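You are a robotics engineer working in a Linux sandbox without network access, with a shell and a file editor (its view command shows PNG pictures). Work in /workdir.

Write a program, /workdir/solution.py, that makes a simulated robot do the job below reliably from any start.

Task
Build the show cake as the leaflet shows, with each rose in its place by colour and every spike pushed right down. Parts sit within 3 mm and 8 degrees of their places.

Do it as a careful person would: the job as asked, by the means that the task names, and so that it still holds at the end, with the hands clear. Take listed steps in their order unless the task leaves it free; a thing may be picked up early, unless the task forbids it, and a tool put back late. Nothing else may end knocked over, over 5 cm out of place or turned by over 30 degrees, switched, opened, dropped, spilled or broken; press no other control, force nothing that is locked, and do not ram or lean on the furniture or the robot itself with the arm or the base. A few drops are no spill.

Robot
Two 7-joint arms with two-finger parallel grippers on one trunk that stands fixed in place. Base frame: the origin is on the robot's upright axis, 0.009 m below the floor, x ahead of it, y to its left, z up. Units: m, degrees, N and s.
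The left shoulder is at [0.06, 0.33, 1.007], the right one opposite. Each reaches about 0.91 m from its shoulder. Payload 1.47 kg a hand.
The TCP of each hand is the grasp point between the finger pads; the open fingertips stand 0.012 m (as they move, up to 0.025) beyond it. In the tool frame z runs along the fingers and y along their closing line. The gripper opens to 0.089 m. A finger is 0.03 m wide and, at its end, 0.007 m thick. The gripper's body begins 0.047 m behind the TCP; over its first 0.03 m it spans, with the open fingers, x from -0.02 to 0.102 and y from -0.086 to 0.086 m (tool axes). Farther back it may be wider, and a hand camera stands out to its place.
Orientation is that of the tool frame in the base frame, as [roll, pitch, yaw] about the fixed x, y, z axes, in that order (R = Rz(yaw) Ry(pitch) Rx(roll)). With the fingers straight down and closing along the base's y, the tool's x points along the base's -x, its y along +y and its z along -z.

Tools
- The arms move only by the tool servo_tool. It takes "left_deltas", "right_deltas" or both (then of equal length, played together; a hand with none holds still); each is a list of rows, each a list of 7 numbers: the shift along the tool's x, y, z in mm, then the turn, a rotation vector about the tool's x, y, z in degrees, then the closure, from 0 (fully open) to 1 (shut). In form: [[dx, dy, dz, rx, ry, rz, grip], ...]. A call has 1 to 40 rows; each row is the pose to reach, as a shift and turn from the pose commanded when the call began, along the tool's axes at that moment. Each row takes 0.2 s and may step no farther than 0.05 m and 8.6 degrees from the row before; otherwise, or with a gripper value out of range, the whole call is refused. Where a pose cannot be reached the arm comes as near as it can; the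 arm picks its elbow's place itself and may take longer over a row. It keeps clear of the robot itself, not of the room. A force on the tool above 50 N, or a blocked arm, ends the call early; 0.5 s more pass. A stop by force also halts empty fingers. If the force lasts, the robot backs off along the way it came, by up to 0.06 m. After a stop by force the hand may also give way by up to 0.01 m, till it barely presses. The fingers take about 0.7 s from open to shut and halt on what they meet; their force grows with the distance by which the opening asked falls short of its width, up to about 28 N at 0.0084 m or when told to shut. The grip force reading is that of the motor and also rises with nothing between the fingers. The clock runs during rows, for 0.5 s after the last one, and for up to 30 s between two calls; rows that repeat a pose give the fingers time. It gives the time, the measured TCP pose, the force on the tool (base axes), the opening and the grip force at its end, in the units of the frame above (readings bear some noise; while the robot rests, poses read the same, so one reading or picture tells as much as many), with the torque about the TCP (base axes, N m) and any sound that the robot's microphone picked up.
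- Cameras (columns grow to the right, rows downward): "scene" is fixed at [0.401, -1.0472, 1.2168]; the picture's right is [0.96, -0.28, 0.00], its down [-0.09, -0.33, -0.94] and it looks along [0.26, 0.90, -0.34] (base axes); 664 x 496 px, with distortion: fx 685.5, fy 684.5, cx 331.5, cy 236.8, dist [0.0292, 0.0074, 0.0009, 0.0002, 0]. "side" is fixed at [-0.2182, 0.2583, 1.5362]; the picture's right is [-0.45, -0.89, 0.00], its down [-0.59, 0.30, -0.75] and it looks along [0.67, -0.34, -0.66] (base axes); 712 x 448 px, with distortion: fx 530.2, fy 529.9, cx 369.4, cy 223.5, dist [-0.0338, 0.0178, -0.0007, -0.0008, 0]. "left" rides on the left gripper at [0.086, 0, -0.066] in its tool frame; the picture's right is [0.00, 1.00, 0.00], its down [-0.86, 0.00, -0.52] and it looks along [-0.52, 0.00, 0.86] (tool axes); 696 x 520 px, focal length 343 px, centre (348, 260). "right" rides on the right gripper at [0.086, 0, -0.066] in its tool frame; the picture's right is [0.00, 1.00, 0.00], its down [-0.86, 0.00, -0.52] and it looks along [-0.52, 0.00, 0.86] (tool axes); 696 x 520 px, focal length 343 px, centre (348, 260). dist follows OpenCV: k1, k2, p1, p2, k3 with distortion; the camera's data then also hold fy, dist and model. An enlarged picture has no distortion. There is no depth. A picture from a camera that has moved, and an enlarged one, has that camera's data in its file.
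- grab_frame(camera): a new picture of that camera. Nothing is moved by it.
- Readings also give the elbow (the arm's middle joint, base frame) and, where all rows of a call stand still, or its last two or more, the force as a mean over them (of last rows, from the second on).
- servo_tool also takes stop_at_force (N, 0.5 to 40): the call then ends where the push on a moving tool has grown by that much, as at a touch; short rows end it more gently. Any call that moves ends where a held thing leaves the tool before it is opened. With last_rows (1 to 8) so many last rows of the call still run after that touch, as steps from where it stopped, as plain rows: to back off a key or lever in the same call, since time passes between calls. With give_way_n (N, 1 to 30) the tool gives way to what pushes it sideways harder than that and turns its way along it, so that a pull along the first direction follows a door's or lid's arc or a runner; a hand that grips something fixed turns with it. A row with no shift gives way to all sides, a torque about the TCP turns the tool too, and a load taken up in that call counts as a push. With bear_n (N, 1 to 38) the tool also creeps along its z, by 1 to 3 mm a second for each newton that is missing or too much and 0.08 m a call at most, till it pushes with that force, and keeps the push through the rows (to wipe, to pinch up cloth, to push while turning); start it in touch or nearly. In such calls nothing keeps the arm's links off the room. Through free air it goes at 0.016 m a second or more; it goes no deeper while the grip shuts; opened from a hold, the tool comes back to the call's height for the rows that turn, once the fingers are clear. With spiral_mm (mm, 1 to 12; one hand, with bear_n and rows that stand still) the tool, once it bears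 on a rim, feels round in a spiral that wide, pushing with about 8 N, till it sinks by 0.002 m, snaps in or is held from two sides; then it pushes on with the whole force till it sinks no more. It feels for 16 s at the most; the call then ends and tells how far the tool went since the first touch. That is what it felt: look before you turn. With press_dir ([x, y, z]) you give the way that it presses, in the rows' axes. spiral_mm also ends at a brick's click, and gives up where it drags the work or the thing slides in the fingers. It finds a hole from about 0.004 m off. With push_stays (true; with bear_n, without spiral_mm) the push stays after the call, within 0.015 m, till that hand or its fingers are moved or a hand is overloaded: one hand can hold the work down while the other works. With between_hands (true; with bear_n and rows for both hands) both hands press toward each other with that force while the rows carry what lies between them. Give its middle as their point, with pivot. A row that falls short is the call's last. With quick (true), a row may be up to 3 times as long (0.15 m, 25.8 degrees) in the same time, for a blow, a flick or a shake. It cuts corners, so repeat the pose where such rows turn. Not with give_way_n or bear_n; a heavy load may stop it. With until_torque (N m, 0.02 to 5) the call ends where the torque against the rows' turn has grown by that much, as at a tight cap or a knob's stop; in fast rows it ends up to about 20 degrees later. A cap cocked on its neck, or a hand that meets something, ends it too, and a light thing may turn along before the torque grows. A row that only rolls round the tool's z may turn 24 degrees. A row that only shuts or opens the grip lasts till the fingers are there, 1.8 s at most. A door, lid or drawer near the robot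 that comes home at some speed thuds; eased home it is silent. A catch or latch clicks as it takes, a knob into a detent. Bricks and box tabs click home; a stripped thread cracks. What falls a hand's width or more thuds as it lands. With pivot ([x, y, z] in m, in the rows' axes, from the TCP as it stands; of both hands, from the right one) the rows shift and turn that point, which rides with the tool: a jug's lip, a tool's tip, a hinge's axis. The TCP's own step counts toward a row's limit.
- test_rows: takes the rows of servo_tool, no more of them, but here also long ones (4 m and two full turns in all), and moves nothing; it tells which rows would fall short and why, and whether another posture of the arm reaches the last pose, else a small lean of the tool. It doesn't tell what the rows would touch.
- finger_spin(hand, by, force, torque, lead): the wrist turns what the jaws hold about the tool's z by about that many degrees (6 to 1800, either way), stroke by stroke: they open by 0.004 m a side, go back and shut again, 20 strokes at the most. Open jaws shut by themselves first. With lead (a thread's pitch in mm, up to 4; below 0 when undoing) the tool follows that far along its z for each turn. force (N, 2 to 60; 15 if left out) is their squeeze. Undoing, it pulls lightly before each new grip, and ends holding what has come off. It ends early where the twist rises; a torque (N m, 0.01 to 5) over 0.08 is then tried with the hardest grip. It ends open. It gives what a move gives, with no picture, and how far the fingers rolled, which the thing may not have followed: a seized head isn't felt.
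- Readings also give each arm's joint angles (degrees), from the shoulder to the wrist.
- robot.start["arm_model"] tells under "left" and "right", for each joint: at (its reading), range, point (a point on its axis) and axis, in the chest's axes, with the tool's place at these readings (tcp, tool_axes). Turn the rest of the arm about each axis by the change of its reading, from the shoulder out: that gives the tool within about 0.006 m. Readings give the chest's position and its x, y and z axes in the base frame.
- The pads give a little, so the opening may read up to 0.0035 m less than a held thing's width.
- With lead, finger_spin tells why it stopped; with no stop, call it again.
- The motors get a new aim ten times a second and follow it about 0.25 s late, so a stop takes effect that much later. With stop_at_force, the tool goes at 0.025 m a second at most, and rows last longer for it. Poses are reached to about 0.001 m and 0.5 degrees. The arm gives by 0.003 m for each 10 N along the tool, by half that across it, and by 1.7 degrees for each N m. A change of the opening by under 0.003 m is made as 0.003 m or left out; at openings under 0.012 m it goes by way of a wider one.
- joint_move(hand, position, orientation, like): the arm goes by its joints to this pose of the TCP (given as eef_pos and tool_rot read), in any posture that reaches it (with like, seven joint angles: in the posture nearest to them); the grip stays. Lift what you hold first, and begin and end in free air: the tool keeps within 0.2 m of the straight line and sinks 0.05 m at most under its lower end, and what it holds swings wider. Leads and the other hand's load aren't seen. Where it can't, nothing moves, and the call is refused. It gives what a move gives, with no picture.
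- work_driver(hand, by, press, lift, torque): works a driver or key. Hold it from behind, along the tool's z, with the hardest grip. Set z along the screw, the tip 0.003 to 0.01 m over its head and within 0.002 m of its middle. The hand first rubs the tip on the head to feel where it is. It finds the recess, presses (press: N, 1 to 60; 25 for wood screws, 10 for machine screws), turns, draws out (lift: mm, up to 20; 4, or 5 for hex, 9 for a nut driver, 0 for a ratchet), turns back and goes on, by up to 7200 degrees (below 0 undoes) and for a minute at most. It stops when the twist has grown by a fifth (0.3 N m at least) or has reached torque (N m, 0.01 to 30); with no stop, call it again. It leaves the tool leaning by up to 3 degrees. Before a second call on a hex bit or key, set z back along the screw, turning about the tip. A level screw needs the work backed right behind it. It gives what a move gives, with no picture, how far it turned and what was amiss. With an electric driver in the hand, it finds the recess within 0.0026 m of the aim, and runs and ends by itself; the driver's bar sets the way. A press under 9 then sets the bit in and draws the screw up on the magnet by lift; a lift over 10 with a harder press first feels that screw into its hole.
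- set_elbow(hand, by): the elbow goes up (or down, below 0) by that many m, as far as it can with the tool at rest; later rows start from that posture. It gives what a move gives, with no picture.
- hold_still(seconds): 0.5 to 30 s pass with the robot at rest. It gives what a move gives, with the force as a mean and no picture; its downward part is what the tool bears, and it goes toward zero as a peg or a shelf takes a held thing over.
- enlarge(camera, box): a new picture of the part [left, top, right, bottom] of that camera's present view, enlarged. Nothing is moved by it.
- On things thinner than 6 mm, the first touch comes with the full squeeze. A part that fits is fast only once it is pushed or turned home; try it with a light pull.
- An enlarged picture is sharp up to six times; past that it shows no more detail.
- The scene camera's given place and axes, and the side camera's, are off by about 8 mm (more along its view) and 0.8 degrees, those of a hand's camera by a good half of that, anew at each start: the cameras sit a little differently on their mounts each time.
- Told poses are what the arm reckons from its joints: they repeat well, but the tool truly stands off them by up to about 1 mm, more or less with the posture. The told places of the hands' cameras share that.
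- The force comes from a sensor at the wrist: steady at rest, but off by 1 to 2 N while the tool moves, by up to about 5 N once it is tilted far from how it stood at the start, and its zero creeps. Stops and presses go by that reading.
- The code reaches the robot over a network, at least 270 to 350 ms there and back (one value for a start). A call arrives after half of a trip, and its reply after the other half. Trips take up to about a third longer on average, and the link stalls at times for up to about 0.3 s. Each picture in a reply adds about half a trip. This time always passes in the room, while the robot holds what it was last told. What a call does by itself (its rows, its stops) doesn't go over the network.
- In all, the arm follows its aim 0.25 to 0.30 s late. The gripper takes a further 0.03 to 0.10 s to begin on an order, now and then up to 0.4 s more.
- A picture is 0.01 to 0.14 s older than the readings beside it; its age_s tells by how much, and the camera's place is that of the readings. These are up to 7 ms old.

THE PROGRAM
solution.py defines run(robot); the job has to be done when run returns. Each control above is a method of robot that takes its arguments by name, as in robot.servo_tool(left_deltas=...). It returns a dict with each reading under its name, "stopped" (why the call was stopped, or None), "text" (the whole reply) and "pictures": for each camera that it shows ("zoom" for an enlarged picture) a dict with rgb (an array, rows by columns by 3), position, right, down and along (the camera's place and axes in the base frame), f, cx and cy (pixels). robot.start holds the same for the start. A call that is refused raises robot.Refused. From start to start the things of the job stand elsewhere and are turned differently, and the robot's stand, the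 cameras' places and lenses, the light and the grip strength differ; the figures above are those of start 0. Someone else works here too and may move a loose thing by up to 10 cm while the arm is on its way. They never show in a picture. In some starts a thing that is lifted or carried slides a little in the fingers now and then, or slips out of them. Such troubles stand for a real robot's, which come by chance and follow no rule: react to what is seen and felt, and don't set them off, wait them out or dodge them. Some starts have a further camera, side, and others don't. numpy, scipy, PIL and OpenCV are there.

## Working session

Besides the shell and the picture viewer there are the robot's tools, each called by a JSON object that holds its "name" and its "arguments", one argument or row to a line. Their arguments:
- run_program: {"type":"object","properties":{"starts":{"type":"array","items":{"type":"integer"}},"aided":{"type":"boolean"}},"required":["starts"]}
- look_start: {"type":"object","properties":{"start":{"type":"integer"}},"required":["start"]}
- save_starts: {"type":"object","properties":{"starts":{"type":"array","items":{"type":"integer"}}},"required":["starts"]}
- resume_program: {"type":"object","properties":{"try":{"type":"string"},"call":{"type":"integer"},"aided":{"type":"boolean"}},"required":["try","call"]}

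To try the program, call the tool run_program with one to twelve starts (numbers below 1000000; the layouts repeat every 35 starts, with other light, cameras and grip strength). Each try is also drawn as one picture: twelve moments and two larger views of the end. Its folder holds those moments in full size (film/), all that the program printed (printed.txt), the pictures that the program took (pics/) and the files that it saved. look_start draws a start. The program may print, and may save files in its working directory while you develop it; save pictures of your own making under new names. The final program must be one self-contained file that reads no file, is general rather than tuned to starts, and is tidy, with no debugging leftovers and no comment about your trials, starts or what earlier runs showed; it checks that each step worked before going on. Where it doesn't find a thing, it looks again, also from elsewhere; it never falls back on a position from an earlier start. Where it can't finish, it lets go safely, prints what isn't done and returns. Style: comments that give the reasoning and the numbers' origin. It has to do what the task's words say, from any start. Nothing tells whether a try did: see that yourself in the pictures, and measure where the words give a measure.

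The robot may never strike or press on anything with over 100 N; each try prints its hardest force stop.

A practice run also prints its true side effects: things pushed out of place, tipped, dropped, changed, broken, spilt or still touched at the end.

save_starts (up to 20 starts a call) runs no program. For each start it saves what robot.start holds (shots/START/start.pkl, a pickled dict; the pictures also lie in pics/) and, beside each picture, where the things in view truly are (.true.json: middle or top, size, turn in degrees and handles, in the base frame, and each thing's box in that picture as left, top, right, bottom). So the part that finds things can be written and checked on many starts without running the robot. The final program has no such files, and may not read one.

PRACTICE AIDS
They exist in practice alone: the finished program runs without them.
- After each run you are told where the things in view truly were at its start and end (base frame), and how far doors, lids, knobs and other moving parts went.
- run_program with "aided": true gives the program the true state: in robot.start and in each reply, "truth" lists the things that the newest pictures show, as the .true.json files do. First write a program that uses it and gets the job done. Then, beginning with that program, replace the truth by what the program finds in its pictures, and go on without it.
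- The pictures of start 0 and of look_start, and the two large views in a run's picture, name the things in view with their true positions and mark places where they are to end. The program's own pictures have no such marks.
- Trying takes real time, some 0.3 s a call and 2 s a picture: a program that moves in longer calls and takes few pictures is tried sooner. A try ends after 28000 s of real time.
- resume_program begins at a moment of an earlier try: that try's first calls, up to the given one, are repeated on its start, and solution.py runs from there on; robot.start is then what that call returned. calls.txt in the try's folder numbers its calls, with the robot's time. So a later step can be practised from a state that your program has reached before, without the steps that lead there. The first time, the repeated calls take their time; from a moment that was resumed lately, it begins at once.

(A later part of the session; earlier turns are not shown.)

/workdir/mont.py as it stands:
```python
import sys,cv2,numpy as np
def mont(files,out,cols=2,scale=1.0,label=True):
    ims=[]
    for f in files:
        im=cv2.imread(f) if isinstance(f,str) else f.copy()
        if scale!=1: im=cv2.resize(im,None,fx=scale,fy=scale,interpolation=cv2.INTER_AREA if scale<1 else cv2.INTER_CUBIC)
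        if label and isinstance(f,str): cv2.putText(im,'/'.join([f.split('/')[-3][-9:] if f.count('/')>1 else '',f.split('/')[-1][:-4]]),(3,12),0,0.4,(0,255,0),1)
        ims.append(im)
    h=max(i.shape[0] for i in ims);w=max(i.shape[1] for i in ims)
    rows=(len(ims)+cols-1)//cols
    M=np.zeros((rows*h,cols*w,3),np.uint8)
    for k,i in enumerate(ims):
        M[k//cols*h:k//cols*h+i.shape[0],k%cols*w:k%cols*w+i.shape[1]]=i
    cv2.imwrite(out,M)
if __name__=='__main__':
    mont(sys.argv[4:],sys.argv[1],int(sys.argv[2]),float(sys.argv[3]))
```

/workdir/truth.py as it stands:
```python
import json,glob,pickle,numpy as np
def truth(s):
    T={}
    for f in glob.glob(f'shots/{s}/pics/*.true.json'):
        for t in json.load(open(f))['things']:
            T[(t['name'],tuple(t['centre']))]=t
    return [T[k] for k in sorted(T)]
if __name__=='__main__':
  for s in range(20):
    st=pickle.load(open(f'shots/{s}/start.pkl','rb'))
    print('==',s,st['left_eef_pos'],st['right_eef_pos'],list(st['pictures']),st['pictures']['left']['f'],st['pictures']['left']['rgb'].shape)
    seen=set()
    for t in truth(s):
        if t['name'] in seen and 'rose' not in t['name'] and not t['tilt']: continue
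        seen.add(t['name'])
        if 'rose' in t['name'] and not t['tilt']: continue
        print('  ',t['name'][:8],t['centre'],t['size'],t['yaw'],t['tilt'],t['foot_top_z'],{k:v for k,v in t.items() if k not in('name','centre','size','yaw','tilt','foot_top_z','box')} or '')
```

```bash
cd /workdir && cat src/a_head.py src/e_arm.py
```

```text
"""Build the show cake of the leaflet."""
import collections
import functools
import itertools

import cv2
import numpy as np
from scipy.optimize import least_squares
from scipy.spatial import ConvexHull
from scipy.spatial.transform import Rotation

MM = 0.001
UP = np.array([0.0, 0.0, 1.0])


class Setback(Exception):
    """A step did not work; the caller may try again or give up safely."""


class Refusal(Setback):
    """The robot did not take a call, and nothing moved."""


class Surprise(Setback):
    """Something is not where it was thought to be: the table needs a new look."""


# ---------------------------------------------------------------- geometry

def unit(v):
    v = np.asarray(v, float)
    return v / np.maximum(norm(v), 1e-12)[..., None]


def norm(v):
    return np.sqrt(np.einsum('...i,...i', v, v))


def frame(p=(0, 0, 0), axes=np.eye(3)):
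    """A pose as a 4 x 4 matrix, or a stack of them."""
    pose = np.zeros(np.broadcast_shapes(np.shape(p)[:-1], np.shape(axes)[:-2]) + (4, 4))
    pose[..., :3, :3], pose[..., :3, 3], pose[..., 3, 3] = axes, p, 1
    return pose


def inverse(pose):
    return frame(-pose[:3, :3].T @ pose[:3, 3], pose[:3, :3].T)


def apply(pose, points):
    return np.asarray(points, float) @ pose[:3, :3].T + pose[:3, 3]


def turn(axis, degrees):
    return twist(np.radians(degrees)[..., None] * np.eye(6)[3 + 'xyz'.index(axis)])


def twist(x):
    """The pose for six numbers: a shift and a rotation vector in radians."""
    return frame(x[..., :3], Rotation.from_rotvec(x[..., 3:]).as_matrix())


def shifted(pose, by):
    return frame(pose[..., :3, 3] + by, pose[..., :3, :3])


def heading(v):
    v = np.asarray(v)
    return np.degrees(np.arctan2(v[..., 1], v[..., 0]))


def direction(azimuth, tilt=90.0):
    """The unit vector that leans from upright by tilt, toward azimuth."""
    a, t = np.radians(azimuth), np.radians(tilt)
    return np.array([np.cos(a) * np.sin(t), np.sin(a) * np.sin(t), np.cos(t)])


def wrap(degrees, period=360.0):
    return (degrees + period / 2) % period - period / 2


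def angle(a, b):
    return np.degrees(np.arccos(np.clip(np.sum(unit(a) * unit(b), -1), -1, 1)))


def along(p, axis):
    """The pose at p whose z is axis, reached from upright by the least turn."""
    hinge = np.cross(UP, axis)
    hinge = unit(hinge) if norm(hinge) > 1e-9 else np.array([1.0, 0, 0])
    return twist(np.r_[p, hinge * np.radians(angle(UP, axis))])


def ring(radius, azimuths, z=0.0):
    a = np.radians(np.asarray(azimuths, float))
    return np.c_[radius * np.cos(a), radius * np.sin(a), np.full(len(a), z)]


def grid(*axes):
    return np.stack(np.meshgrid(*axes, indexing='ij'), -1).reshape(-1, len(axes))


def level(x):
    """The upright pose for x, y, z and a yaw."""
    return frame(x[:3]) @ turn('z', x[3])


def unlevel(pose):
    return np.r_[pose[:3, 3], heading(pose[:3, 0])]


# --------------------------------------------------------------------- arm

TOUCH = 4  # N: over the force sensor's noise, under the 7 N that dent the cake


class Arm:
    """One arm with its gripper and camera."""

    def __init__(self, robot, side, readings, table):
        self.robot, self.side = robot, side
        self.readings = readings  # the newest of each reading, shared by both arms
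        self.table = table
        self.chain = Chain(robot.start, side)
        self.other = None
        self.held = None  # the thing in the fingers, posed in the tool frame
        self.held_width = 0.0
        self.closure = 0.0
        self.failed_poses = []  # of the tool: other ways are tried before these again
        self.trail = []  # the last few postures that it came by
        self.mount = inverse(self.chain.tool) @ camera_pose(robot.start['pictures'][side])
        self.mount_error = np.eye(4)
        self.icing = {}  # its colour in wide and in enlarged pictures

    def read(self, name):
        return np.array(self.readings[f'{self.side}_{name}'])

    @property
    def pose(self):
        axes = Rotation.from_euler('xyz', self.read('tool_rot'), degrees=True).as_matrix()
        return frame(self.read('eef_pos'), axes)

    @property
    def joints(self):
        return np.radians(self.read('joint angles'))

    @property
    def opening(self):
        return float(self.read('grip_width'))

    @property
    def camera(self):
        """The camera's pose in the tool frame."""
        return self.mount @ self.mount_error

    @property
    def carried(self):
        return self.held.posed(self.pose @ self.held.pose)

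    def hand(self):
        return Thing(hand_shape(round(self.opening / MM)), self.pose)

    def call(self, name, **arguments):
        try:
            reply = getattr(self.robot, name)(**arguments)
        except self.robot.Refused as refusal:
            raise Refusal(f'{name} was refused: {refusal}')
        self.readings.update(reply)
        trace_call(self, name, arguments, reply)
        for arm in (self, self.other):
            if arm.held and arm.opening < arm.held_width / 2:
                lost, arm.held = arm.held.shape.name, None
                raise Surprise(f'the {lost} has left the {arm.side} hand')
        return reply

    # Short, straight moves.

    def rows(self, rows, **options):
        deltas = np.array(rows, float).tolist()
        return self.call('servo_tool', **{f'{self.side}_deltas': deltas}, **options)

    def slide_to(self, goal, step=15 * MM, **options):
        """Straight to a pose, with that much way in each row."""
        change = inverse(self.pose) @ goal
        way, swing = change[:3, 3], Rotation.from_matrix(change[:3, :3]).as_rotvec(degrees=True)
        count = int(np.clip(np.ceil(max(norm(way) / step, norm(swing) / 5)), 1, 40))
        stages = np.arange(1, count + 1) / count
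        return self.rows([[*k * way / MM, *k * swing, self.closure] for k in stages], **options)

    def slide(self, by, step=15 * MM, **options):
        return self.slide_to(shifted(self.pose, by), step, **options)

    def set_opening(self, opening, rows=1):
        """Open or shut the fingers; more rows make that slower."""
        before, self.closure = self.closure, np.clip(1 - opening / FULL_OPENING, 0, 1)
        closures = [*np.linspace(before, self.closure, rows + 1)[1:], self.closure]
        self.rows([[0] * 6 + [closure] for closure in closures])

    def weigh(self):
        """What the hand bears (N), but for the sensor's zero."""
        self.call('hold_still', seconds=1)
        return -self.read('ft_force')[2]

    # Long moves, by the joints.

    def balls(self):
        """The hand and its load, in the tool frame."""
        hand = hand_balls(self.opening)
        return np.r_[hand, self.held.balls()] if self.held else hand

    def limb_balls(self, q):
        """Forearm and wrist at n postures."""
        points = self.chain.forward(q)[1]
        t = np.linspace(0, 1, 7)[:, None]
        return points[:, 3:4] * (1 - t) + points[:, 5:6] * t, np.full(7, 0.065)

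    def column(self):
        return rod(self.chain.shoulder - 0.4 * UP, self.chain.shoulder, 0.075)

    def links(self, q):
        """This arm at a posture, for the other one to keep clear of."""
        (pose,), (points,), _ = self.chain.forward(q)
        rods = [((0, 0, -0.25), (0, 0, -0.1), 0.07), ((0, 0, -0.1), (0.09, 0, -0.073), 0.022)]
        bulge = rod(points[0], (points[0] + points[2]) / 2, 0.135)  # swings round the shoulder
        limbs = rod(points[0], points[3], 0.08), rod(points[3], points[5], 0.08)
        return [self.column(), bulge, *limbs,
                *(rod(apply(pose, a), apply(pose, b), radius) for a, b, radius in rods)]

    def obstacles(self):
        other = self.other
        return [*self.table.obstacles(), self.column(), *other.links(other.joints), other.hand(),
                *([other.carried] if other.held else [])]

    def gaps(self, q):
        """How near hand, load and forearm come to anything at n postures."""
        obstacles = self.obstacles()
        return np.minimum(clearance(obstacles, *placed(self.chain.forward(q)[0], self.balls())),
                          clearance(obstacles, *self.limb_balls(q)))

    def raised(self, q, height):
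        """A posture like q with the TCP at that height, drawn in as far as the reach needs."""
        pose = self.chain.forward(q)[0][0]
        if pose[2, 3] > height - 5 * MM:
            return [q]
        inward = unit((self.chain.shoulder - pose[:3, 3]) * [1, 1, 0])
        poses = [shifted(pose, (height - pose[2, 3]) * UP + k * inward)
                 for k in (0, 0.02, 0.05, 0.09, -0.05, 0.15, 0.22)]
        found, arrived = self.chain.solve(poses, q)
        return list(found[arrived][:1])

    def parked(self, q):
        """High up and swung out to its own side, with the wrist's roll as in q."""
        outward = np.sign(self.chain.shoulder[1]) * self.chain.mirror
        return np.r_[np.radians([30 * outward, -15, 0, 105, 0, 80]), np.clip(q[6], -2.5, 2.5)]

    def route(self, goal, air):
        """Postures that lead to goal, as low as is safe: what slips then falls least."""
        start = self.joints
        poses, end_gaps = self.chain.forward([start, goal])[0], self.gaps([start, goal])
        ends = poses[:, :3, 3]

        def safe(a, b):
            q = np.linspace(a, b, int(np.abs(b - a) @ [50, 50, 30, 40, 25, 25, 10]) + 3)
            away = norm(self.chain.forward(q)[0][:, None, :3, 3] - ends)
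            # Less air will do only near an end that is itself closer to something.
            wanted = np.minimum(air, (end_gaps - 2 * MM + 0.1 * away).min(1))
            return np.all(self.gaps(q) >= wanted)

        centres, radii = placed(poses, self.balls())
        hanging = np.max(ends[:, 2:] - centres[..., 2] + radii)
        lowest = max(ends[:, 2].min(), self.table.skyline(*ends) + hanging)
        aside = [self.parked(start), self.parked(goal)]
        tucked = [np.r_[q[0], high[1:]] for q, high in zip((start, goal), aside)]
        heights = lowest + np.array([0, 0.03, 0.06, 0.1, 0.15, 0.22, 0.3])
        for middle, height in itertools.product(([], tucked, aside), heights):
            path = [start, *self.raised(start, height), *middle, *self.raised(goal, height), goal]
            legs = [(a, b) for a, b in zip(path, path[1:]) if np.abs(a - b).max() > 1e-6]
            if all(safe(a, b) for a, b in legs):
                return [b for _, b in legs]
        return None

    def feel_to(self, q):
        """Go straight to a nearby posture, or back if anything resists. Tell whether it arrived."""
        start, (before, after) = self.pose, self.chain.forward([self.joints, q])[0]
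        if self.slide_to(after @ inverse(before) @ start, 4 * MM, stop_at_force=TOUCH)['stopped']:
            self.slide_to(start, 6 * MM)
            return False
        return True

    def swing_to(self, q, splits=2):
        pose = self.chain.forward(q)[0][0]
        change = pose - self.pose
        if self.held and change[2, 3] < -0.01 and np.abs(change[:3, :3]).max() < 0.02:
            # A load goes down among things by feel.
            if not self.feel_to(q):
                raise Surprise(f'something is in the way of the {self.held.shape.name}')
            return
        angles = Rotation.from_matrix(pose[:3, :3]).as_euler('xyz', degrees=True)
        try:
            reply = self.call('joint_move', hand=self.side, position=pose[:3, 3].tolist(),
                              orientation=angles.tolist(), like=np.degrees(q).tolist())
        except Refusal:
            if not splits:
                raise
            # The robot refuses a wide arc, but takes the same way in halves.
            self.swing_to((self.joints + q) / 2, splits - 1)
            self.swing_to(q, splits - 1)
            return
        if reply['stopped']:
            raise Surprise(f'the {self.side} arm was stopped: {reply["stopped"]}')

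    def edge_away(self):
        """From a tight spot, take a short step to where there is more room. Tell whether it did."""
        here, gap = self.chain.forward(self.joints)[0][0], self.gaps(self.joints)[0]
        if gap > 0.015:
            return False
        # Mostly upward, and with a lean: a stretched arm gets no higher without one.
        mean, spread = (0, 0, 0.02, 0, 0, 0), (0.01, 0.01, 0.02, 0.15, 0.15, 0.1)
        steps = np.random.default_rng(0).normal(mean, spread, (600, 6))
        ways = [frame(here[:3, 3]) @ twist(k * steps) @ frame(axes=here[:3, :3])
                for k in np.linspace(0.1, 1, 10)]
        least = np.min([clearance(self.obstacles(), *placed(way, self.balls())) for way in ways], 0)
        ends, arrived = self.chain.solve(ways[-1], self.joints)
        gains = np.where(arrived & (least > min(gap, 3 * MM) - MM / 2), self.gaps(ends) - gap, 0)
        return gains.max() > 2 * MM and self.feel_to(ends[np.argmax(gains)])

    def travel_to(self, q, air=0.02):
        """Go to a posture if there is a clear way, and tell whether there was."""
        route = self.route(q, air)
        if route is None and self.edge_away():
            route = self.route(q, air)
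        try:
            for stop in route or []:
                before = self.joints
                self.swing_to(stop)
                self.trail = [*self.trail[-4:], before]
        except Refusal:
            trace('refused', __import__('sys').exc_info()[1])
            return False
        return route is not None

    def choose(self, poses, costs, gap=0.025):
        """The postures for those of the poses that are in reach and clear, best first."""
        order = np.argsort(costs)
        for batch in np.array_split(order, len(order) // 600 + 1):
            q, arrived = self.chain.solve(np.asarray(poses)[batch])
            totals = costs[batch] + self.chain.strain(q) + 0.1 * np.abs(q - self.joints).max(1)
            yield from (q[i] for i in np.argsort(totals) if arrived[i] and self.gaps(q[i])[0] > gap)

    def travel_to_any(self, postures):
        """Go to the first posture that has a clear way to it, or else a narrow one; tell which."""
        blocked = {}
        for i, q in enumerate(postures):
            if all(np.abs(q - other).max() > 0.06 * len(blocked) for other in blocked.values()):
                if self.travel_to(q):
                    return i
                blocked[i] = q
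        for i, q in blocked.items():
            if self.travel_to(q, 6 * MM):
                return i
        raise Setback(f'the {self.side} arm finds no clear way')

    def step_back(self, air):
        """Return to the latest posture on its trail that is still clear."""
        trail = self.trail
        for i in reversed(range(len(trail))):
            if self.gaps(trail[i])[0] > air and self.travel_to(trail[i], air):
                self.trail = trail[:i]
                return

    def park(self):
        """Get out of the way, after the other arm if that bars it.

        If each bars the other, they go back the way they came. At worst, less air will do.
        """
        for attempt, air in enumerate((0.02, 0.02, 0.02, 0.01, 0.002)):
            for arm in (self, self.other):
                goal = arm.parked(arm.joints)
                if np.abs(goal - arm.joints).max() < 0.1 or arm.travel_to(goal, air):
                    if arm is self:
                        return
                elif attempt:
                    arm.step_back(air)
        raise Setback(f'the {self.side} arm finds no way out')

    def get_ready(self, opening):
        """Have the table to itself, and set the empty fingers where they have room to move."""
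        self.other.park()
        sweep = hand_balls(*np.linspace(self.opening, opening, 6))
        if clearance(self.obstacles(), *placed(self.pose, sweep))[0] < 8 * MM:
            self.park()
        self.set_opening(opening)

    # Looking.

    def aim(self, target, rays, costs, distances):
        """Put the camera on the cheapest of the rays from target that it can get to."""
        # The target goes 13 degrees above the picture's middle, clear of the fingers.
        rolls = turn('z', np.arange(0, 360, 45)) @ turn('x', -13) @ inverse(self.camera)
        poses = np.concatenate([along(target + ray * distance, -ray) @ rolls
                                for ray in rays for distance in distances])
        costs = np.repeat(np.add.outer(costs, 2 * np.array(distances)), len(rolls))
        self.travel_to_any(self.choose(poses, costs + (angle(poses[:, :3, 2], -UP) / 110) ** 2))

    def picture(self):
        return View(self.call('grab_frame', camera=self.side)['pictures'][self.side], self, 'wide')

    def outlook(self):
        """The camera as it stands now, to tell what a picture would show."""
        view = View(self.robot.start['pictures'][self.side], self, 'wide')
        view.told = self.pose @ self.mount
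        return view

    def close_up(self, target, radius):
        """An enlarged picture of the ball round target."""
        wide = self.outlook()
        # Past six times an enlargement shows no more detail.
        share = np.clip(radius * wide.pixels_per_metre(target) / wide.extent[1], 1 / 12, 0.49)
        half = share * wide.extent
        middle = np.clip(wide.project(target), half, wide.extent - half)
        area = [int(round(x)) for x in (*(middle - half), *(middle + half))]
        reply = self.call('enlarge', camera=self.side, box=area)
        return View(reply['pictures']['zoom'], self, 'zoom')
```

```bash
cd /workdir && cat src/g_table.py; cat syn.py top.py
```

```text
# ------------------------------------------------------------------- table

def textured_points(views):
    """Points in space that two pictures show alike."""
    sift, matcher = cv2.SIFT_create(1500), cv2.BFMatcher()
    features = []
    for view in views:
        keys, codes = sift.detectAndCompute(view.rgb[..., 1], np.uint8(~view.mask(view.hands)))
        if len(keys) > 1:
            features.append((view.eye, view.rays([key.pt for key in keys]), codes))
    points = []
    for (eye_a, rays_a, codes_a), (eye_b, rays_b, codes_b) in itertools.combinations(features, 2):
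        if norm(eye_a - eye_b) > 0.45:
            continue
        for best, second in matcher.knnMatch(codes_a, codes_b, 2):
            a, b = rays_a[best.queryIdx], rays_b[best.trainIdx]
            if best.distance < 0.8 * second.distance and angle(a, b) > 8:
                s, t = np.linalg.lstsq(np.c_[a, -b], eye_b - eye_a, rcond=None)[0]
                if min(s, t) > 0.15 and norm(eye_a + s * a - eye_b - t * b) < 4 * MM:
                    points.append(eye_a + s * a)
    return np.reshape(points, (-1, 3))


def find_leaflet(points, table):
    """The leaflet on its stand: 0.43 m wide, 0.28 m high, leaning back by 30 degrees."""
    points = points[(points[:, 2] > table + 0.01) & (points[:, 2] < table + 0.28)] - table * UP
    points = points[np.unique((points / 0.012).round(), axis=0, return_index=True)[1]]
    best = (0, None, None)
    for azimuth in range(120, 240):
        local = apply(turn('z', -azimuth), points)
        feet = local[:, 0] + local[:, 2] * np.tan(np.radians(30))
        # High points count most: nothing else on the table is that tall.
        votes = np.clip(1 - ((feet - feet[:, None]) / 0.008) ** 2, 0, 1) @ local[:, 2]
        if votes.max(initial=0) > best[0]:
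            foot = feet[np.argmax(votes)]
            best = (votes.max(), turn('z', azimuth) @ frame((foot, 0, table)),
                    local[abs(feet - foot) < 0.008, 1])
    votes, pose, across = best
    if votes < 1.5:  # some 15 points
        return None
    starts = across[:, None]
    fullest = across[np.argmax(((across >= starts) & (across < starts + 0.42)).sum(1))]
    across = across[(across >= fullest) & (across < fullest + 0.42)]
    left, right = np.percentile(across, [2, 98]) / MM
    unseen = max(430 - (right - left), 20)
    trace('leaflet', pose[:3, 3], len(across), left, right, unseen)
    side = [(4, 0), (-158, 280), (-220, 280), (-220, 0)]
    corners = [(x, y, z) for x, z in side for y in (left - unseen, right + unseen)]
    return Thing(Shape([Piece(None, corners)]), pose)


def rose_kind(rose, views, others):
    """A rose's colour. Red makes up about half of a pink petal's, two thirds of a red one's."""
    yellow, rosy = (agreement([Thing(kind, rose.pose, rose.size)], views, others, 2 * MM)[0]
                    for kind in (YELLOW_ROSE, RED_ROSE))
    if yellow > rosy:
        return YELLOW_ROSE
    cells = rose.at(rose.shape.core.middle + grid(*[(-6 * MM, 0, 6 * MM)] * 3))
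    red, green, _, _ = np.concatenate([shares(sample(view.rgb, view.project(cells)), view)
                                       for view in views], 1)
    petals = green <= max(0.29, green.min())
    trace('   redness', np.median(red[petals]))
    return PINK_ROSE if np.median(red[petals]) < 0.57 else RED_ROSE


def views_of(point, views):
    """The five nearest pictures that show a point. From over 0.75 m a part has too few pixels."""
    views = [view for view in views if view.shows(point, 10) and norm(view.eye - point) < 0.75
             and not hidden(point[None], view.eye, view.hands)[0]]
    return sorted(views, key=lambda view: norm(view.eye - point))[:5]


def alike(kind, things):
    """The things of that kind, with pink and red roses as one."""
    kinds = (PINK_ROSE, RED_ROSE) if kind in (PINK_ROSE, RED_ROSE) else (kind,)
    return [thing for thing in things if thing.shape in kinds]


Place = collections.namedtuple('Place', 'name kind tier mouth')
HEART_PLACE = Place('the heart', HEART, SMALL_TIER, (0, 0, POST_TOP))
PEG_TIPS = LARGE_TOP + 70 * MM  # of the pillars: there the small tier's sockets begin to take them
TIER_PLACE = Place('the small tier', SMALL_TIER, LARGE_TIER, (0, 0, PEG_TIPS))

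# The leaflet's steps, in its order. Within a step the order is free.
STEPS = [
    [Place(f'rose {i + 1} ({kind.name})', kind, LARGE_TIER, tuple(ROSE_HOLES[i]))
     for i, kind in enumerate([PINK_ROSE, RED_ROSE, YELLOW_ROSE, RED_ROSE, PINK_ROSE])],
    [Place(f'pillar {i + 1}', PILLAR, LARGE_TIER, tuple(PILLAR_HOLES[i])) for i in range(4)],
    [TIER_PLACE],
    [HEART_PLACE],
    [Place(f'candle {i + 1}', CANDLE, SMALL_TIER, tuple(CANDLE_HOLES[i])) for i in range(4)]]
PLACES = [place for step in STEPS for place in step]
ODD_TILTS = (15, 30, 45, 60, 75, 105, 120, 135, 155)  # of a part that leans on something


class Table:
    """What is known of the things on the table."""

    def __init__(self):
        self.cake = None  # the large tier
        self.seated = {}  # the parts on it, by place
        self.loose = []  # the other parts, and the block and the rack that hold them
        self.unchecked = []  # a part that was let go at its place and not seen since
        self.leaflet, self.print_marks = None, np.zeros((0, 3))
        self.unseen = [floor_at(0.95)]  # before a look, a hand stays about as high as it starts
        self.borne = np.zeros((0, 3))  # where things have stood, so that there is table
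        self.phantoms = []  # what looked like a part from afar, but not from near

    @property
    def height(self):
        return self.cake.pose[2, 3]

    @property
    def built(self):
        return [self.cake, *self.seated.values()]

    def skyline(self, a, b):
        """How high things may stand on the way from a to b, should one have been moved by 0.1 m."""
        if not self.cake:
            return 0
        tops = [self.height + 0.115]  # the tallest loose thing is a pillar in its rack
        berth = 0.28  # that move, half a hand and half a small tier
        if rod(a[:2], b[:2], berth)(self.cake.middle[:2]) < 0:
            tops += [thing.at(thing.shape.corners)[:, 2].max() + 8 * MM for thing in self.built]
        return max(tops)

    def things(self, *but):
        things = [self.cake, self.leaflet, *self.seated.values(), *self.loose]
        return [thing for thing in things if thing and thing not in but]

    def obstacles(self, *but):
        # The slender parts can lean a little in their holes.
        things = [padded(thing, 1.5 * MM * (thing.shape in (CANDLE, HEART)))
                  for thing in self.things(*but)]
        # The fingertips may graze the table, or they would not get round a lying candle.
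        floor = self.unseen or [floor_at(min([self.height] + [thing.foot for thing in but]) - MM)]
        return things + floor

    def possible(self, thing, *but):
        """Nothing floats, and nothing is inside the table or another thing."""
        return (thing.core[2] - thing.shape.core.half.min() > self.height - 7 * MM
                and clearance(self.obstacles(*but), thing.at(thing.shape.corners), 0) < 0.025
                and not any(map(thing.overlaps, self.things(*but))))

    def tier(self, place):
        return self.cake if place.tier is LARGE_TIER else self.seated[TIER_PLACE]

    def mouth(self, place):
        return self.tier(place).at(place.mouth)

    def home(self, place):
        """The part of that place as it should end up."""
        tip = self.mouth(place) - self.cake.size * place.kind.spike * UP
        return Thing(place.kind, frame(tip, self.cake.pose[:3, :3]), self.cake.size)

    def open_places(self):
        """Those of the first step that is not complete."""
        steps = [[place for place in step if place not in self.seated] for step in STEPS]
        return next(filter(None, steps), [])

    def follow_cake(self, views):
        """If the large tier was moved, find it again with all that is on it."""
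        def after(move):
            return [thing.posed(move @ thing.pose) for thing in self.built]

        def settled(move, blur):
            about, doubt = move @ self.cake.pose, [2 * blur, 2 * blur, 0, 0, 0, 2]
            return best_move(after(move), views, self.unchecked, about, doubt, blur) @ move

        middle, reach = self.cake.middle, np.array([0.2, 0.2, 0])
        views = sorted(views, key=lambda view: norm(view.project(middle) - view.centre))[:5]
        share = agreement(self.built, views, self.unchecked)[0]
        trace('cake', share)
        if share < 0.6:
            box = middle - reach, middle + reach
            spot = next(spots(LARGE_TIER, 'icing', views, [], *box), middle)
            pose = settled(frame(spot - middle), 0.03) @ self.cake.pose
            moves = pose @ turn('z', np.arange(-60, 60, 2.5)) @ inverse(self.cake.pose)
            move = max(moves, key=lambda move: agreement(after(move), views, [], 3 * MM)[0])
            move = settled(move, 3 * MM)
            trace('cake moved?', unlevel(move @ self.cake.pose) - unlevel(self.cake.pose), agreement(after(move), views, [])[0])
            if agreement(after(move), views, self.unchecked)[0] > share + 0.1:
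                for thing in self.built:
                    thing.pose = move @ thing.pose

    def follow_small_tier(self, views):
        """If the small tier has left the pillars, it is to do again with all that was on it."""
        tier = self.seated.get(TIER_PLACE)
        if tier:
            views = views_of(tier.middle, views)
            share, length = agreement([tier], views, self.things(tier), 2 * MM)
            if share < 0.3 and length > 400:
                self.loose += [self.seated.pop(place) for place in PLACES[PLACES.index(TIER_PLACE):]
                               if place in self.seated]

    def hints(self, kind, count, views):
        """Where to look for things of a kind, and at which tilts, from the likely to the rare."""
        origin, core, tilts = self.cake.pose[:3, 3], kind.core.middle * UP, kind.rests or (0,)
        if kind in (PILLAR, HEART):
            for rack, hole in itertools.product(alike(RACK, self.loose), RACK_HOLES):
                yield rack.at(hole + core - kind.spike * UP), (0,)
        # Boxes round the cake to look in: for things upright on the table or in a holder,
        # for lying ones, and for those that have fallen on the cake.
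        upright, low = (origin + [(-0.32, -0.68, a), (0.4, 0.68, b)]
                        for a, b in ((core[2], core[2] + 0.02 * bool(kind.rests)), (0.006, 0.055)))
        upstairs = origin + [(-0.13, -0.13, 0.085), (0.13, 0.13, 0.3)]
        colours = [kind.core.colour]
        if kind in ROSES:
            rounds = [(low, tilts)] * 2
            colours.append('green')  # from above, one on its head shows little but its calyx
        else:
            rounds = [(upright, (0,))] * 2 + [(low, tilts)] * bool(kind.rests)
        if kind.rests:
            rounds.append((upstairs, tilts))
        if kind.rests[1:]:
            rounds += [(low, ODD_TILTS), (upstairs, ODD_TILTS)]
        holders = (BLOCK, RACK) if kind.rests else ()
        for (box, tilts), colour in itertools.product(rounds, colours):
            bases = (LARGE_TIER, SMALL_TIER) if box is upstairs else holders
            known = [thing for thing in self.things() if thing.shape not in bases]
            for spot in itertools.islice(spots(kind, colour, views, known, *box), count + 3):
                yield spot, tilts

    def rating(self, thing, views):
        """Which share of a thing's outline the pictures bear out; 0 if they show too little."""
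        views = views_of(thing.middle, views)
        share, length = agreement([thing], views, self.things(), thing.shape.blur / 2)
        trace('   spot', thing.shape.name, thing.middle, round(thing.tilt), round(share, 2), round(length))
        return share * (length > 100)

    def fits(self, kind, count, views, guesses):
        """Things of a kind, fitted at the guesses and then at the hints, each with its share."""
        for guess in guesses:
            if near := views_of(guess.middle, views):
                thing = refined(guess, near, self.things(), 3 * MM) if kind.rests else guess
                # A holder is as dark as its shadow, and a sheen can all but hide it.
                yield thing, self.rating(thing, views) + 0.35 * (not kind.rests)
        tried = set()
        for spot, tilts in self.hints(kind, count, views):
            near, others = views_of(spot, views), self.things()
            free = clearance(others, spot[None], 0) > 0
            if free and len(near) > 1 and (*spot, tilts) not in tried:
                tried.add((*spot, tilts))
                thing = searched(kind, self.cake.size, spot, near, others, self.height, tilts)
                yield thing, self.rating(thing, views)

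    def find(self, kind, count, views, guesses):
        """Add up to count plainly seen things to the loose ones. Gives the doubtful, best first."""
        doubtful = []
        for thing, share in self.fits(kind, count, views, guesses):
            if (share < 0.33 or not self.possible(thing)
                    or any(map(thing.overlaps, alike(kind, self.phantoms)))):
                continue
            if kind in ROSES:
                thing.shape = rose_kind(thing, views_of(thing.middle, views), self.things())
            # Much in the room is white, and one side of a holder alone fits fairly well.
            if share < {PILLAR: 0.6, CANDLE: 0.45, BLOCK: 0.85, RACK: 0.85}.get(kind, 0.5):
                doubtful.append((share, thing))
                continue
            trace('found', thing.shape.name, thing.middle, round(thing.tilt), share)
            self.loose.append(thing)
            if len(alike(kind, self.loose)) >= count:
                return []
        return best_first(doubtful)

    def under_row(self, holder, views):
        """The holder as its row of four parts tells it, if they still stand 50 mm apart."""
        kind, offset = (CANDLE, (0, 55 * MM, 0)) if holder is BLOCK else (PILLAR, (25 * MM, 0, 0))
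        row, size = np.array([part.middle for part in alike(kind, self.loose)]), self.cake.size
        if len(row) != 4:
            return []
        pattern, aside = grid((-75, -25, 25, 75), [0]) * MM * size, frame(size * np.array(offset))
        count, middle, yaw, _ = match_pattern(row, pattern, (0.9, 1.1), 6 * MM)
        ways = [Thing(holder, level([*middle[:2], self.height, yaw + side]) @ aside, size)
                for side in (0, 180) if count > 3.2]

        def mismatch(way):
            """On the right side of the row, the top has the same colour as round the parts."""
            across = np.linspace(-0.9, 0.9, 16)
            top = way.at(holder.middle + holder.core.half * grid(across, across, [1]))
            away, steps = norm((top[:, None] - row)[..., :2]).min(1), []
            for view in views_of(way.middle, views):
                seen = view.shows(top) & ~hidden(top, view.eye, view.hands + self.things())
                colours = np.log(sample(view.rgb, view.project(top)) + 5)
                close, far = colours[seen & (away < 0.024)], colours[seen & (away > 0.04)]
                if min(len(close), len(far)) > 5:
                    steps.append(norm(np.median(close, 0) - np.median(far, 0)))
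            return np.mean(steps or [np.inf])

        return sorted(ways, key=mismatch)[:1]

    def update(self, views, held):
        """Find everything that is neither on the cake nor in a hand."""
        def missing(kind):
            return len(alike(kind, self.loose)) < wanted[kind]

        self.follow_cake(views)
        self.follow_small_tier(views)
        self.print_marks = np.r_[self.print_marks, textured_points(views)]
        self.leaflet = find_leaflet(self.print_marks, self.height)
        wanted = collections.Counter(place.kind for place in PLACES if place not in self.seated)
        wanted.subtract(held)
        wanted[RED_ROSE] += wanted[PINK_ROSE]  # these are found together and told apart later
        wanted[BLOCK] = wanted[RACK] = 1
        guesses, self.unseen, doubtful = [*self.loose, *self.unchecked], [], {}
        self.loose = [thing for thing in self.loose if len(views_of(thing.middle, views)) < 2]
        for kind in (SMALL_TIER, CANDLE, BLOCK, RED_ROSE, PILLAR, RACK, PILLAR, HEART, YELLOW_ROSE):
            if not kind.rests and not alike(kind, self.loose):
                self.loose += self.under_row(kind, views)
            if missing(kind):
                doubtful[kind] = self.find(kind, wanted[kind], views, alike(kind, guesses))
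                self.loose += doubtful[kind][:not kind.rests]
        for thing in (self.cake, *self.loose):
            self.borne = np.r_[self.borne, thing.at(thing.shape.corners)]
        # The doubtful parts come last, so that they take no plain one's place.
        for kind, things in doubtful.items():
            for thing in things:
                if missing(kind) and not any(map(thing.overlaps, self.things())):
                    trace('doubtful', thing.shape.name, thing.middle, round(thing.tilt))
                    self.loose.append(thing)

    def free_spots(self, part, near):
        """A few bare spots of the table, well off its edge."""
        sides = ConvexHull(self.borne[:, :2]).equations
        cells = self.cake.pose[:3, 3] + MM * grid(range(-300, 300, 10), range(-600, 600, 10), [5])
        cells = cells[(cells[:, :2] @ sides[:, :2].T + sides[:, 2]).max(1) < -0.02]
        room = clearance(self.things(part), cells[:, None], part.size * part.shape.radius)
        merit = np.minimum(room, 0.05) - 0.1 * abs(norm((cells - near)[:, :2]) - 0.45)
        chosen = []
        for i in np.argsort(-merit):
            apart = all(norm(cells[i] - spot) > 0.06 for spot in chosen)
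            if room[i] > 5 * MM and apart and len(chosen) < 3:
                chosen.append(cells[i])
        return chosen


"""synthetic planner test: python3 syn.py seed count"""
from dev import *
import dev
def base(n):
    fs=[f for f in sorted(glob.glob('runs/0[2-9]*_start*/d*_state.pkl')) if int(f.split('start')[1].split('/')[0])%35==n and 60<int(f.split('/d')[-1][:3])<125]
    if not fs: return None
    f=fs[-1];job=job_at(f.split('/')[1],int(f.split('/d')[-1][:3]));T=job.table
    T.loose=[t for t in T.loose if t.shape not in ROSES]
    for a in job.arms: setq(a,a.parked(a.joints))
    return job
def setq(a,q):
    p=a.chain.forward(q)[0][0];a.readings.update({a.side+'_joint angles':np.degrees(q),a.side+'_eef_pos':p[:3,3],a.side+'_tool_rot':Rotation.from_matrix(p[:3,:3]).as_euler('xyz',degrees=True)})
def fake(job):
    for a in job.arms:
        a.swing_to=lambda q,splits=2,a=a:setq(a,q)
        a.feel_to=lambda q,a=a:setq(a,q) or True
        a.set_opening=lambda o,rows=1,a=a:a.readings.update({a.side+'_grip_width':o})
    def pick(plan,part):
        arm=plan.arm
        if not part.shape.period: part.pose=plan.tool@inverse(plan.grasp.pose)
        LOGS.append(gdesc(plan,part)+(' SPIKE' if plan.grasp.by_spike else ''))
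        job.approach(plan);arm.set_opening(plan.grasp.width);job.table.loose.remove(part);arm.failed_poses.pop()
        arm.held=part.posed(inverse(plan.tool)@part.pose)
    def lay_down(arm,goals):
        pose=job.carry(arm,goals);p=arm.held.posed(pose);arm.held=None
        t=min(p.shape.rests[1:],key=lambda r:abs(r-p.tilt));LOGS.append('->t%d y%.2f'%(round(p.tilt),p.middle[1]))
        job.table.loose.append(rest(p.shape,p.size,p.core,heading(p.axis)+90,t,job.table.height))
    def seat(plan,part,place):
        pick(plan,part);job.carry(plan.arm,seat_goals(job.table.home(place)));plan.arm.held=None;job.table.seated[place]=job.table.home(place)
    job.pick,job.lay_down,job.seat=pick,lay_down,seat
    job.inspect=lambda part:job.nearest_arm(part).other.park() or face(job.nearest_arm(part),part.at(part.shape.corners[::9]),job.table.things(),45,[])
def rest(kind,s,core,az,tilt,h):
    p=Thing(kind,frame(core)@turn('z',az)@turn('x',tilt)@frame(-s*kind.core.middle*UP),s);p.pose[2,3]+=h-p.foot;return p
LOGS=[]
def case(k):
    rng=np.random.default_rng(k)
    while True:
        n=int(rng.integers(30));job=base(n)
        if job: break
    T=job.table;blk=alike(BLOCK,T.loose)[0];s=T.cake.size
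    places=list(STEPS[0]);place=places.pop(int(rng.integers(5)))
    T.seated={p:T.home(p) for p in places}
    tilt=rng.choice([0,61.5,61.5,61.5,90,90,138,180]);tight=rng.random()<.6
    while True:
        c=blk.middle+ring(.26*np.sqrt(rng.random()),[rng.random()*360])[0]
        p=rest(place.kind,s,c,rng.random()*360,tilt,T.height)
        g=min((clearance([o],p.at(p.shape.corners),0)+(.0 if o is not T.leaflet else -.0),getattr(o.shape,'name','leaf')) for o in T.things())
        if 0<g[0]<(.015 if tight else 1) and .24<c[0]<.82 and c[1]>-.67: break
    T.loose.append(p);T.borne=np.r_[T.borne,p.at(p.shape.corners)];fake(job)
    return job,place,p,'%d L%d t%d gap%d%s %s'%(k,n,tilt,g[0]/MM,g[1][:5],c[:2].round(2))
if __name__=='__main__':
    ks=range(int(sys.argv[1]),int(sys.argv[2])) if len(sys.argv)==3 else eval(sys.argv[1])
    for k in ks:
        job,place,p,lab=case(k);LOGS.clear();t0=time.time();no=0
        for i in range(11):
            try: job.empty_hands();job.add_a_part([place])
            except Setback as e:
                LOGS.append('!'+str(e)[:24])
                if 'no hand' in str(e): break
            if place in job.table.seated: break
        print('OK  ' if place in job.table.seated else 'FAIL','r%d'%(i+1),lab,'%ds'%(time.time()-t0),' | '.join(LOGS)[:230],flush=True)
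from syn import *
def top(job,p,lab,R=.2,N=400):
    im=np.full((N,N,3),255,np.uint8)
    f=lambda P:np.int32(N/2-(P-p.middle)[:,[1,0]]*N/2/R)
    for t in job.table.things():
        for pc in t.shape.pieces: cv2.polylines(im,[cv2.convexHull(f(t.at(pc.corners)))],1,(0,0,255) if t is p else (0,0,0))
    cv2.putText(im,lab,(3,14),0,.45,(255,0,0));return im
if __name__=='__main__':
    ims=[]
    for k in eval(sys.argv[1]):
        job,place,p,lab=case(k);ims.append(top(job,p,lab,.15,320))
    while len(ims)%4: ims.append(0*ims[0])
    cv2.imwrite('v/a.png',np.vstack([np.hstack(ims[i:i+4]) for i in range(0,len(ims),4)]))
```

```bash
cd /workdir && export OMP_NUM_THREADS=1 && timeout 400 python3 top.py "[20,22,67,106,137,159,206]"; ls runs | tail -12; ls runs/040_start25 | tail -30; cat dev.py | head -80
```

```text
037_start24
037_start25
037_start26
037_start27
037_start28
037_start29
039_start20
039_start21
039_start22
039_start25
039_start29
040_start25
o651_survey2.jpg
o651_survey3.jpg
o651_survey4.jpg
o651_survey5.jpg
o651_survey6.jpg
o651_survey7.jpg
o651_survey8.jpg
o651_survey9.jpg
o657_inspect0.jpg
o657_inspect1.jpg
o692_survey0.jpg
o692_survey1.jpg
o692_survey10.jpg
o692_survey11.jpg
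o692_survey12.jpg
o692_survey13.jpg
o692_survey14.jpg
o692_survey2.jpg
o692_survey3.jpg
o692_survey4.jpg
o692_survey5.jpg
o692_survey6.jpg
o692_survey7.jpg
o692_survey8.jpg
o692_survey9.jpg
o697_inspect0.jpg
o697_inspect1.jpg
pics
printed.txt
solution.py
import glob,os,sys,json,types
for _f in sorted(glob.glob('/workdir/src/[a-z]_*.py')): exec(compile(open(_f).read(),_f,'exec'))
exec(open('/workdir/exp/dbg.py').read())
from mont import mont
from truth import truth
def trace(*a):
    if os.environ.get('TR'): print(*map(fmt,a))
class FakeArm:
    def __init__(s,err=None): s.mount_error=np.eye(4) if err is None else err; s.icing={'wide':np.array([150.,162,165]),'zoom':np.array([150.,162,165])}
KINDS={k.name:k for k in (PINK_ROSE,RED_ROSE,YELLOW_ROSE,PILLAR,CANDLE,HEART,SMALL_TIER,LARGE_TIER,BLOCK,RACK)}
def unplain(x):
    if isinstance(x,tuple) and x and x[0]=='VIEW':
        d=dict(x[1]);v=View.__new__(View);pose=d.pop('pose');v.__dict__.update(d);v.rgb=cv2.imdecode(v.rgb,1)
        v.extent=np.array(v.rgb.shape[1::-1]);v.shift=np.zeros(3);v.arm=FakeArm(inverse(v.told)@pose)
        if 'icing' in d: v.arm.icing=d['icing'];v.hands=[Thing(hand_shape(o),p) for o,p in d['hands']]
        else: v.lens='zoom' if 'side' not in d and v.f>500 else 'wide';v.hands=[Thing(hand_shape(round(v.opening/MM)),v.tool)]
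        return v
    if isinstance(x,tuple) and x and x[0]=='THING': return Thing(KINDS[x[1]] if isinstance(x[1],str) else Shape([Piece(None,c/MM) for c in x[1]]),x[2],x[3])
    if isinstance(x,dict):return {k:unplain(v) for k,v in x.items()}
    if isinstance(x,list):return [unplain(v) for v in x]
    return x
def data(d,f='data'):
    D=unplain(pickle.load(open(f'{d}/{f}.pkl','rb')))
    if isinstance(D,dict) and 'err' in D:
        ic=apply(D['pose'],ring(.04,range(0,360,20),.087*D['s']))
        for side in('left','right'):
            for lens,V in(('zoom',D['cal'][side]),('wide',[v for v in D['survey'] if v.side==side])):
                c=np.median(np.concatenate([sample(v.rgb,v.project(ic))[v.shows(ic)&~hidden(ic,v.eye,v.hands)] for v in V]),0)
                for v in V: v.lens=lens;v.arm.icing[lens]=c
    return D
def bgr(v): return np.ascontiguousarray(v.rgb[...,::-1])
def draw(v,things,others=(),scale=1,im=None,col=(0,255,0)):
    if im is None: im=cv2.resize(bgr(v),None,fx=scale,fy=scale,interpolation=cv2.INTER_CUBIC)
    for t in things:
        if not any(p.colour for p in t.shape.pieces):
            for p in t.shape.pieces: cv2.polylines(im,[cv2.convexHull(np.clip(v.project(t.at(p.corners))*scale,-9e3,9e3).astype(np.int32))],1,(255,0,0))
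            continue
        o=Outline(v,[t],[x for x in others if x is not t])
        for p in (v.project(o.points)+.5)*scale-.5: cv2.circle(im,tuple((p*16).round().astype(int)),14,col,-1,cv2.LINE_AA,4)
    return im
def true_things(n,s):
    out=[];T=truth(n%35);tb=[t for t in T if 'large' in t['name']][0]['foot_top_z'][0]
    for t in T:
        k=[k for nm,k in KINDS.items() if all(w in t['name'] for w in nm.split())][0]
        th=Thing(k,level([*t['centre'],t['yaw']])@frame(-s*k.middle),s);th.true=t;out.append(th)
    return out
class FakeRobot:
    class Refused(Exception): pass
def arms_for(n,table):
    r=FakeRobot();r.start=pickle.load(open(f'/workdir/shots/{n%35}/start.pkl','rb'));rd=dict(r.start)
    L,R=Arm(r,'left',rd,table),Arm(r,'right',rd,table);L.other,R.other=R,L
    return L,R
def gdesc(p,part):
    if not p: return 'NONE'
    g=p.grasp.pose;return '%s %.1f b%d lean%d'%(p.arm.side[0],p.cost,round(angle(g[:3,2],-UP)),angle(p.tool[:3,2],-UP))
def surveys(pat='*'):
    """(label, n, views, cake, seated dict)"""
    for f in sorted(glob.glob(f'runs/{pat}/data.pkl')+glob.glob(f'runs/{pat}/d*_survey.pkl')):
        d,b=os.path.split(f);n=int(d.split('start')[1])
        if int(d.split('/')[1][:3])<8: continue
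        D=data(d,b[:-4])
        if 'survey' in D:
            if D['survey']: yield d[5:],n,D['survey'],Thing(LARGE_TIER,D['pose'],D['s']),{}
        elif 'cake' in D: yield d[5:]+'/'+b[:4],n,D['views'],D['cake'],{[p for p in PLACES if p.name==nm][0]:t for nm,t in zip(D['places'],D['seated'])}
def holders(n,cake):
    s=cake.size;TT=true_things(n,s);out=[]
    cd=[t for t in TT if t.shape is CANDLE];m=np.mean([t.middle for t in cd],0)
    if len(cd)==4: out.append(Thing(BLOCK,level([*m[:2],cake.pose[2,3],cd[0].true['yaw']])@frame((0,-.055*s,0)),s))
    cd=[t for t in TT if t.shape in(PILLAR,HEART)];m=np.mean([t.middle for t in cd],0)
    if len(cd)==5: out.append(Thing(RACK,level([*m[:2],cake.pose[2,3],cd[0].true['yaw']]),s))
    return out
def job_at(d,call):
    S=pickle.load(open('runs/%s/d%03d_state.pkl'%(d,call),'rb'));r=FakeRobot();r.start=dict(S['readings'],pictures=S['mounts'])
    job=Job(r);load_state(job,S);return job
```

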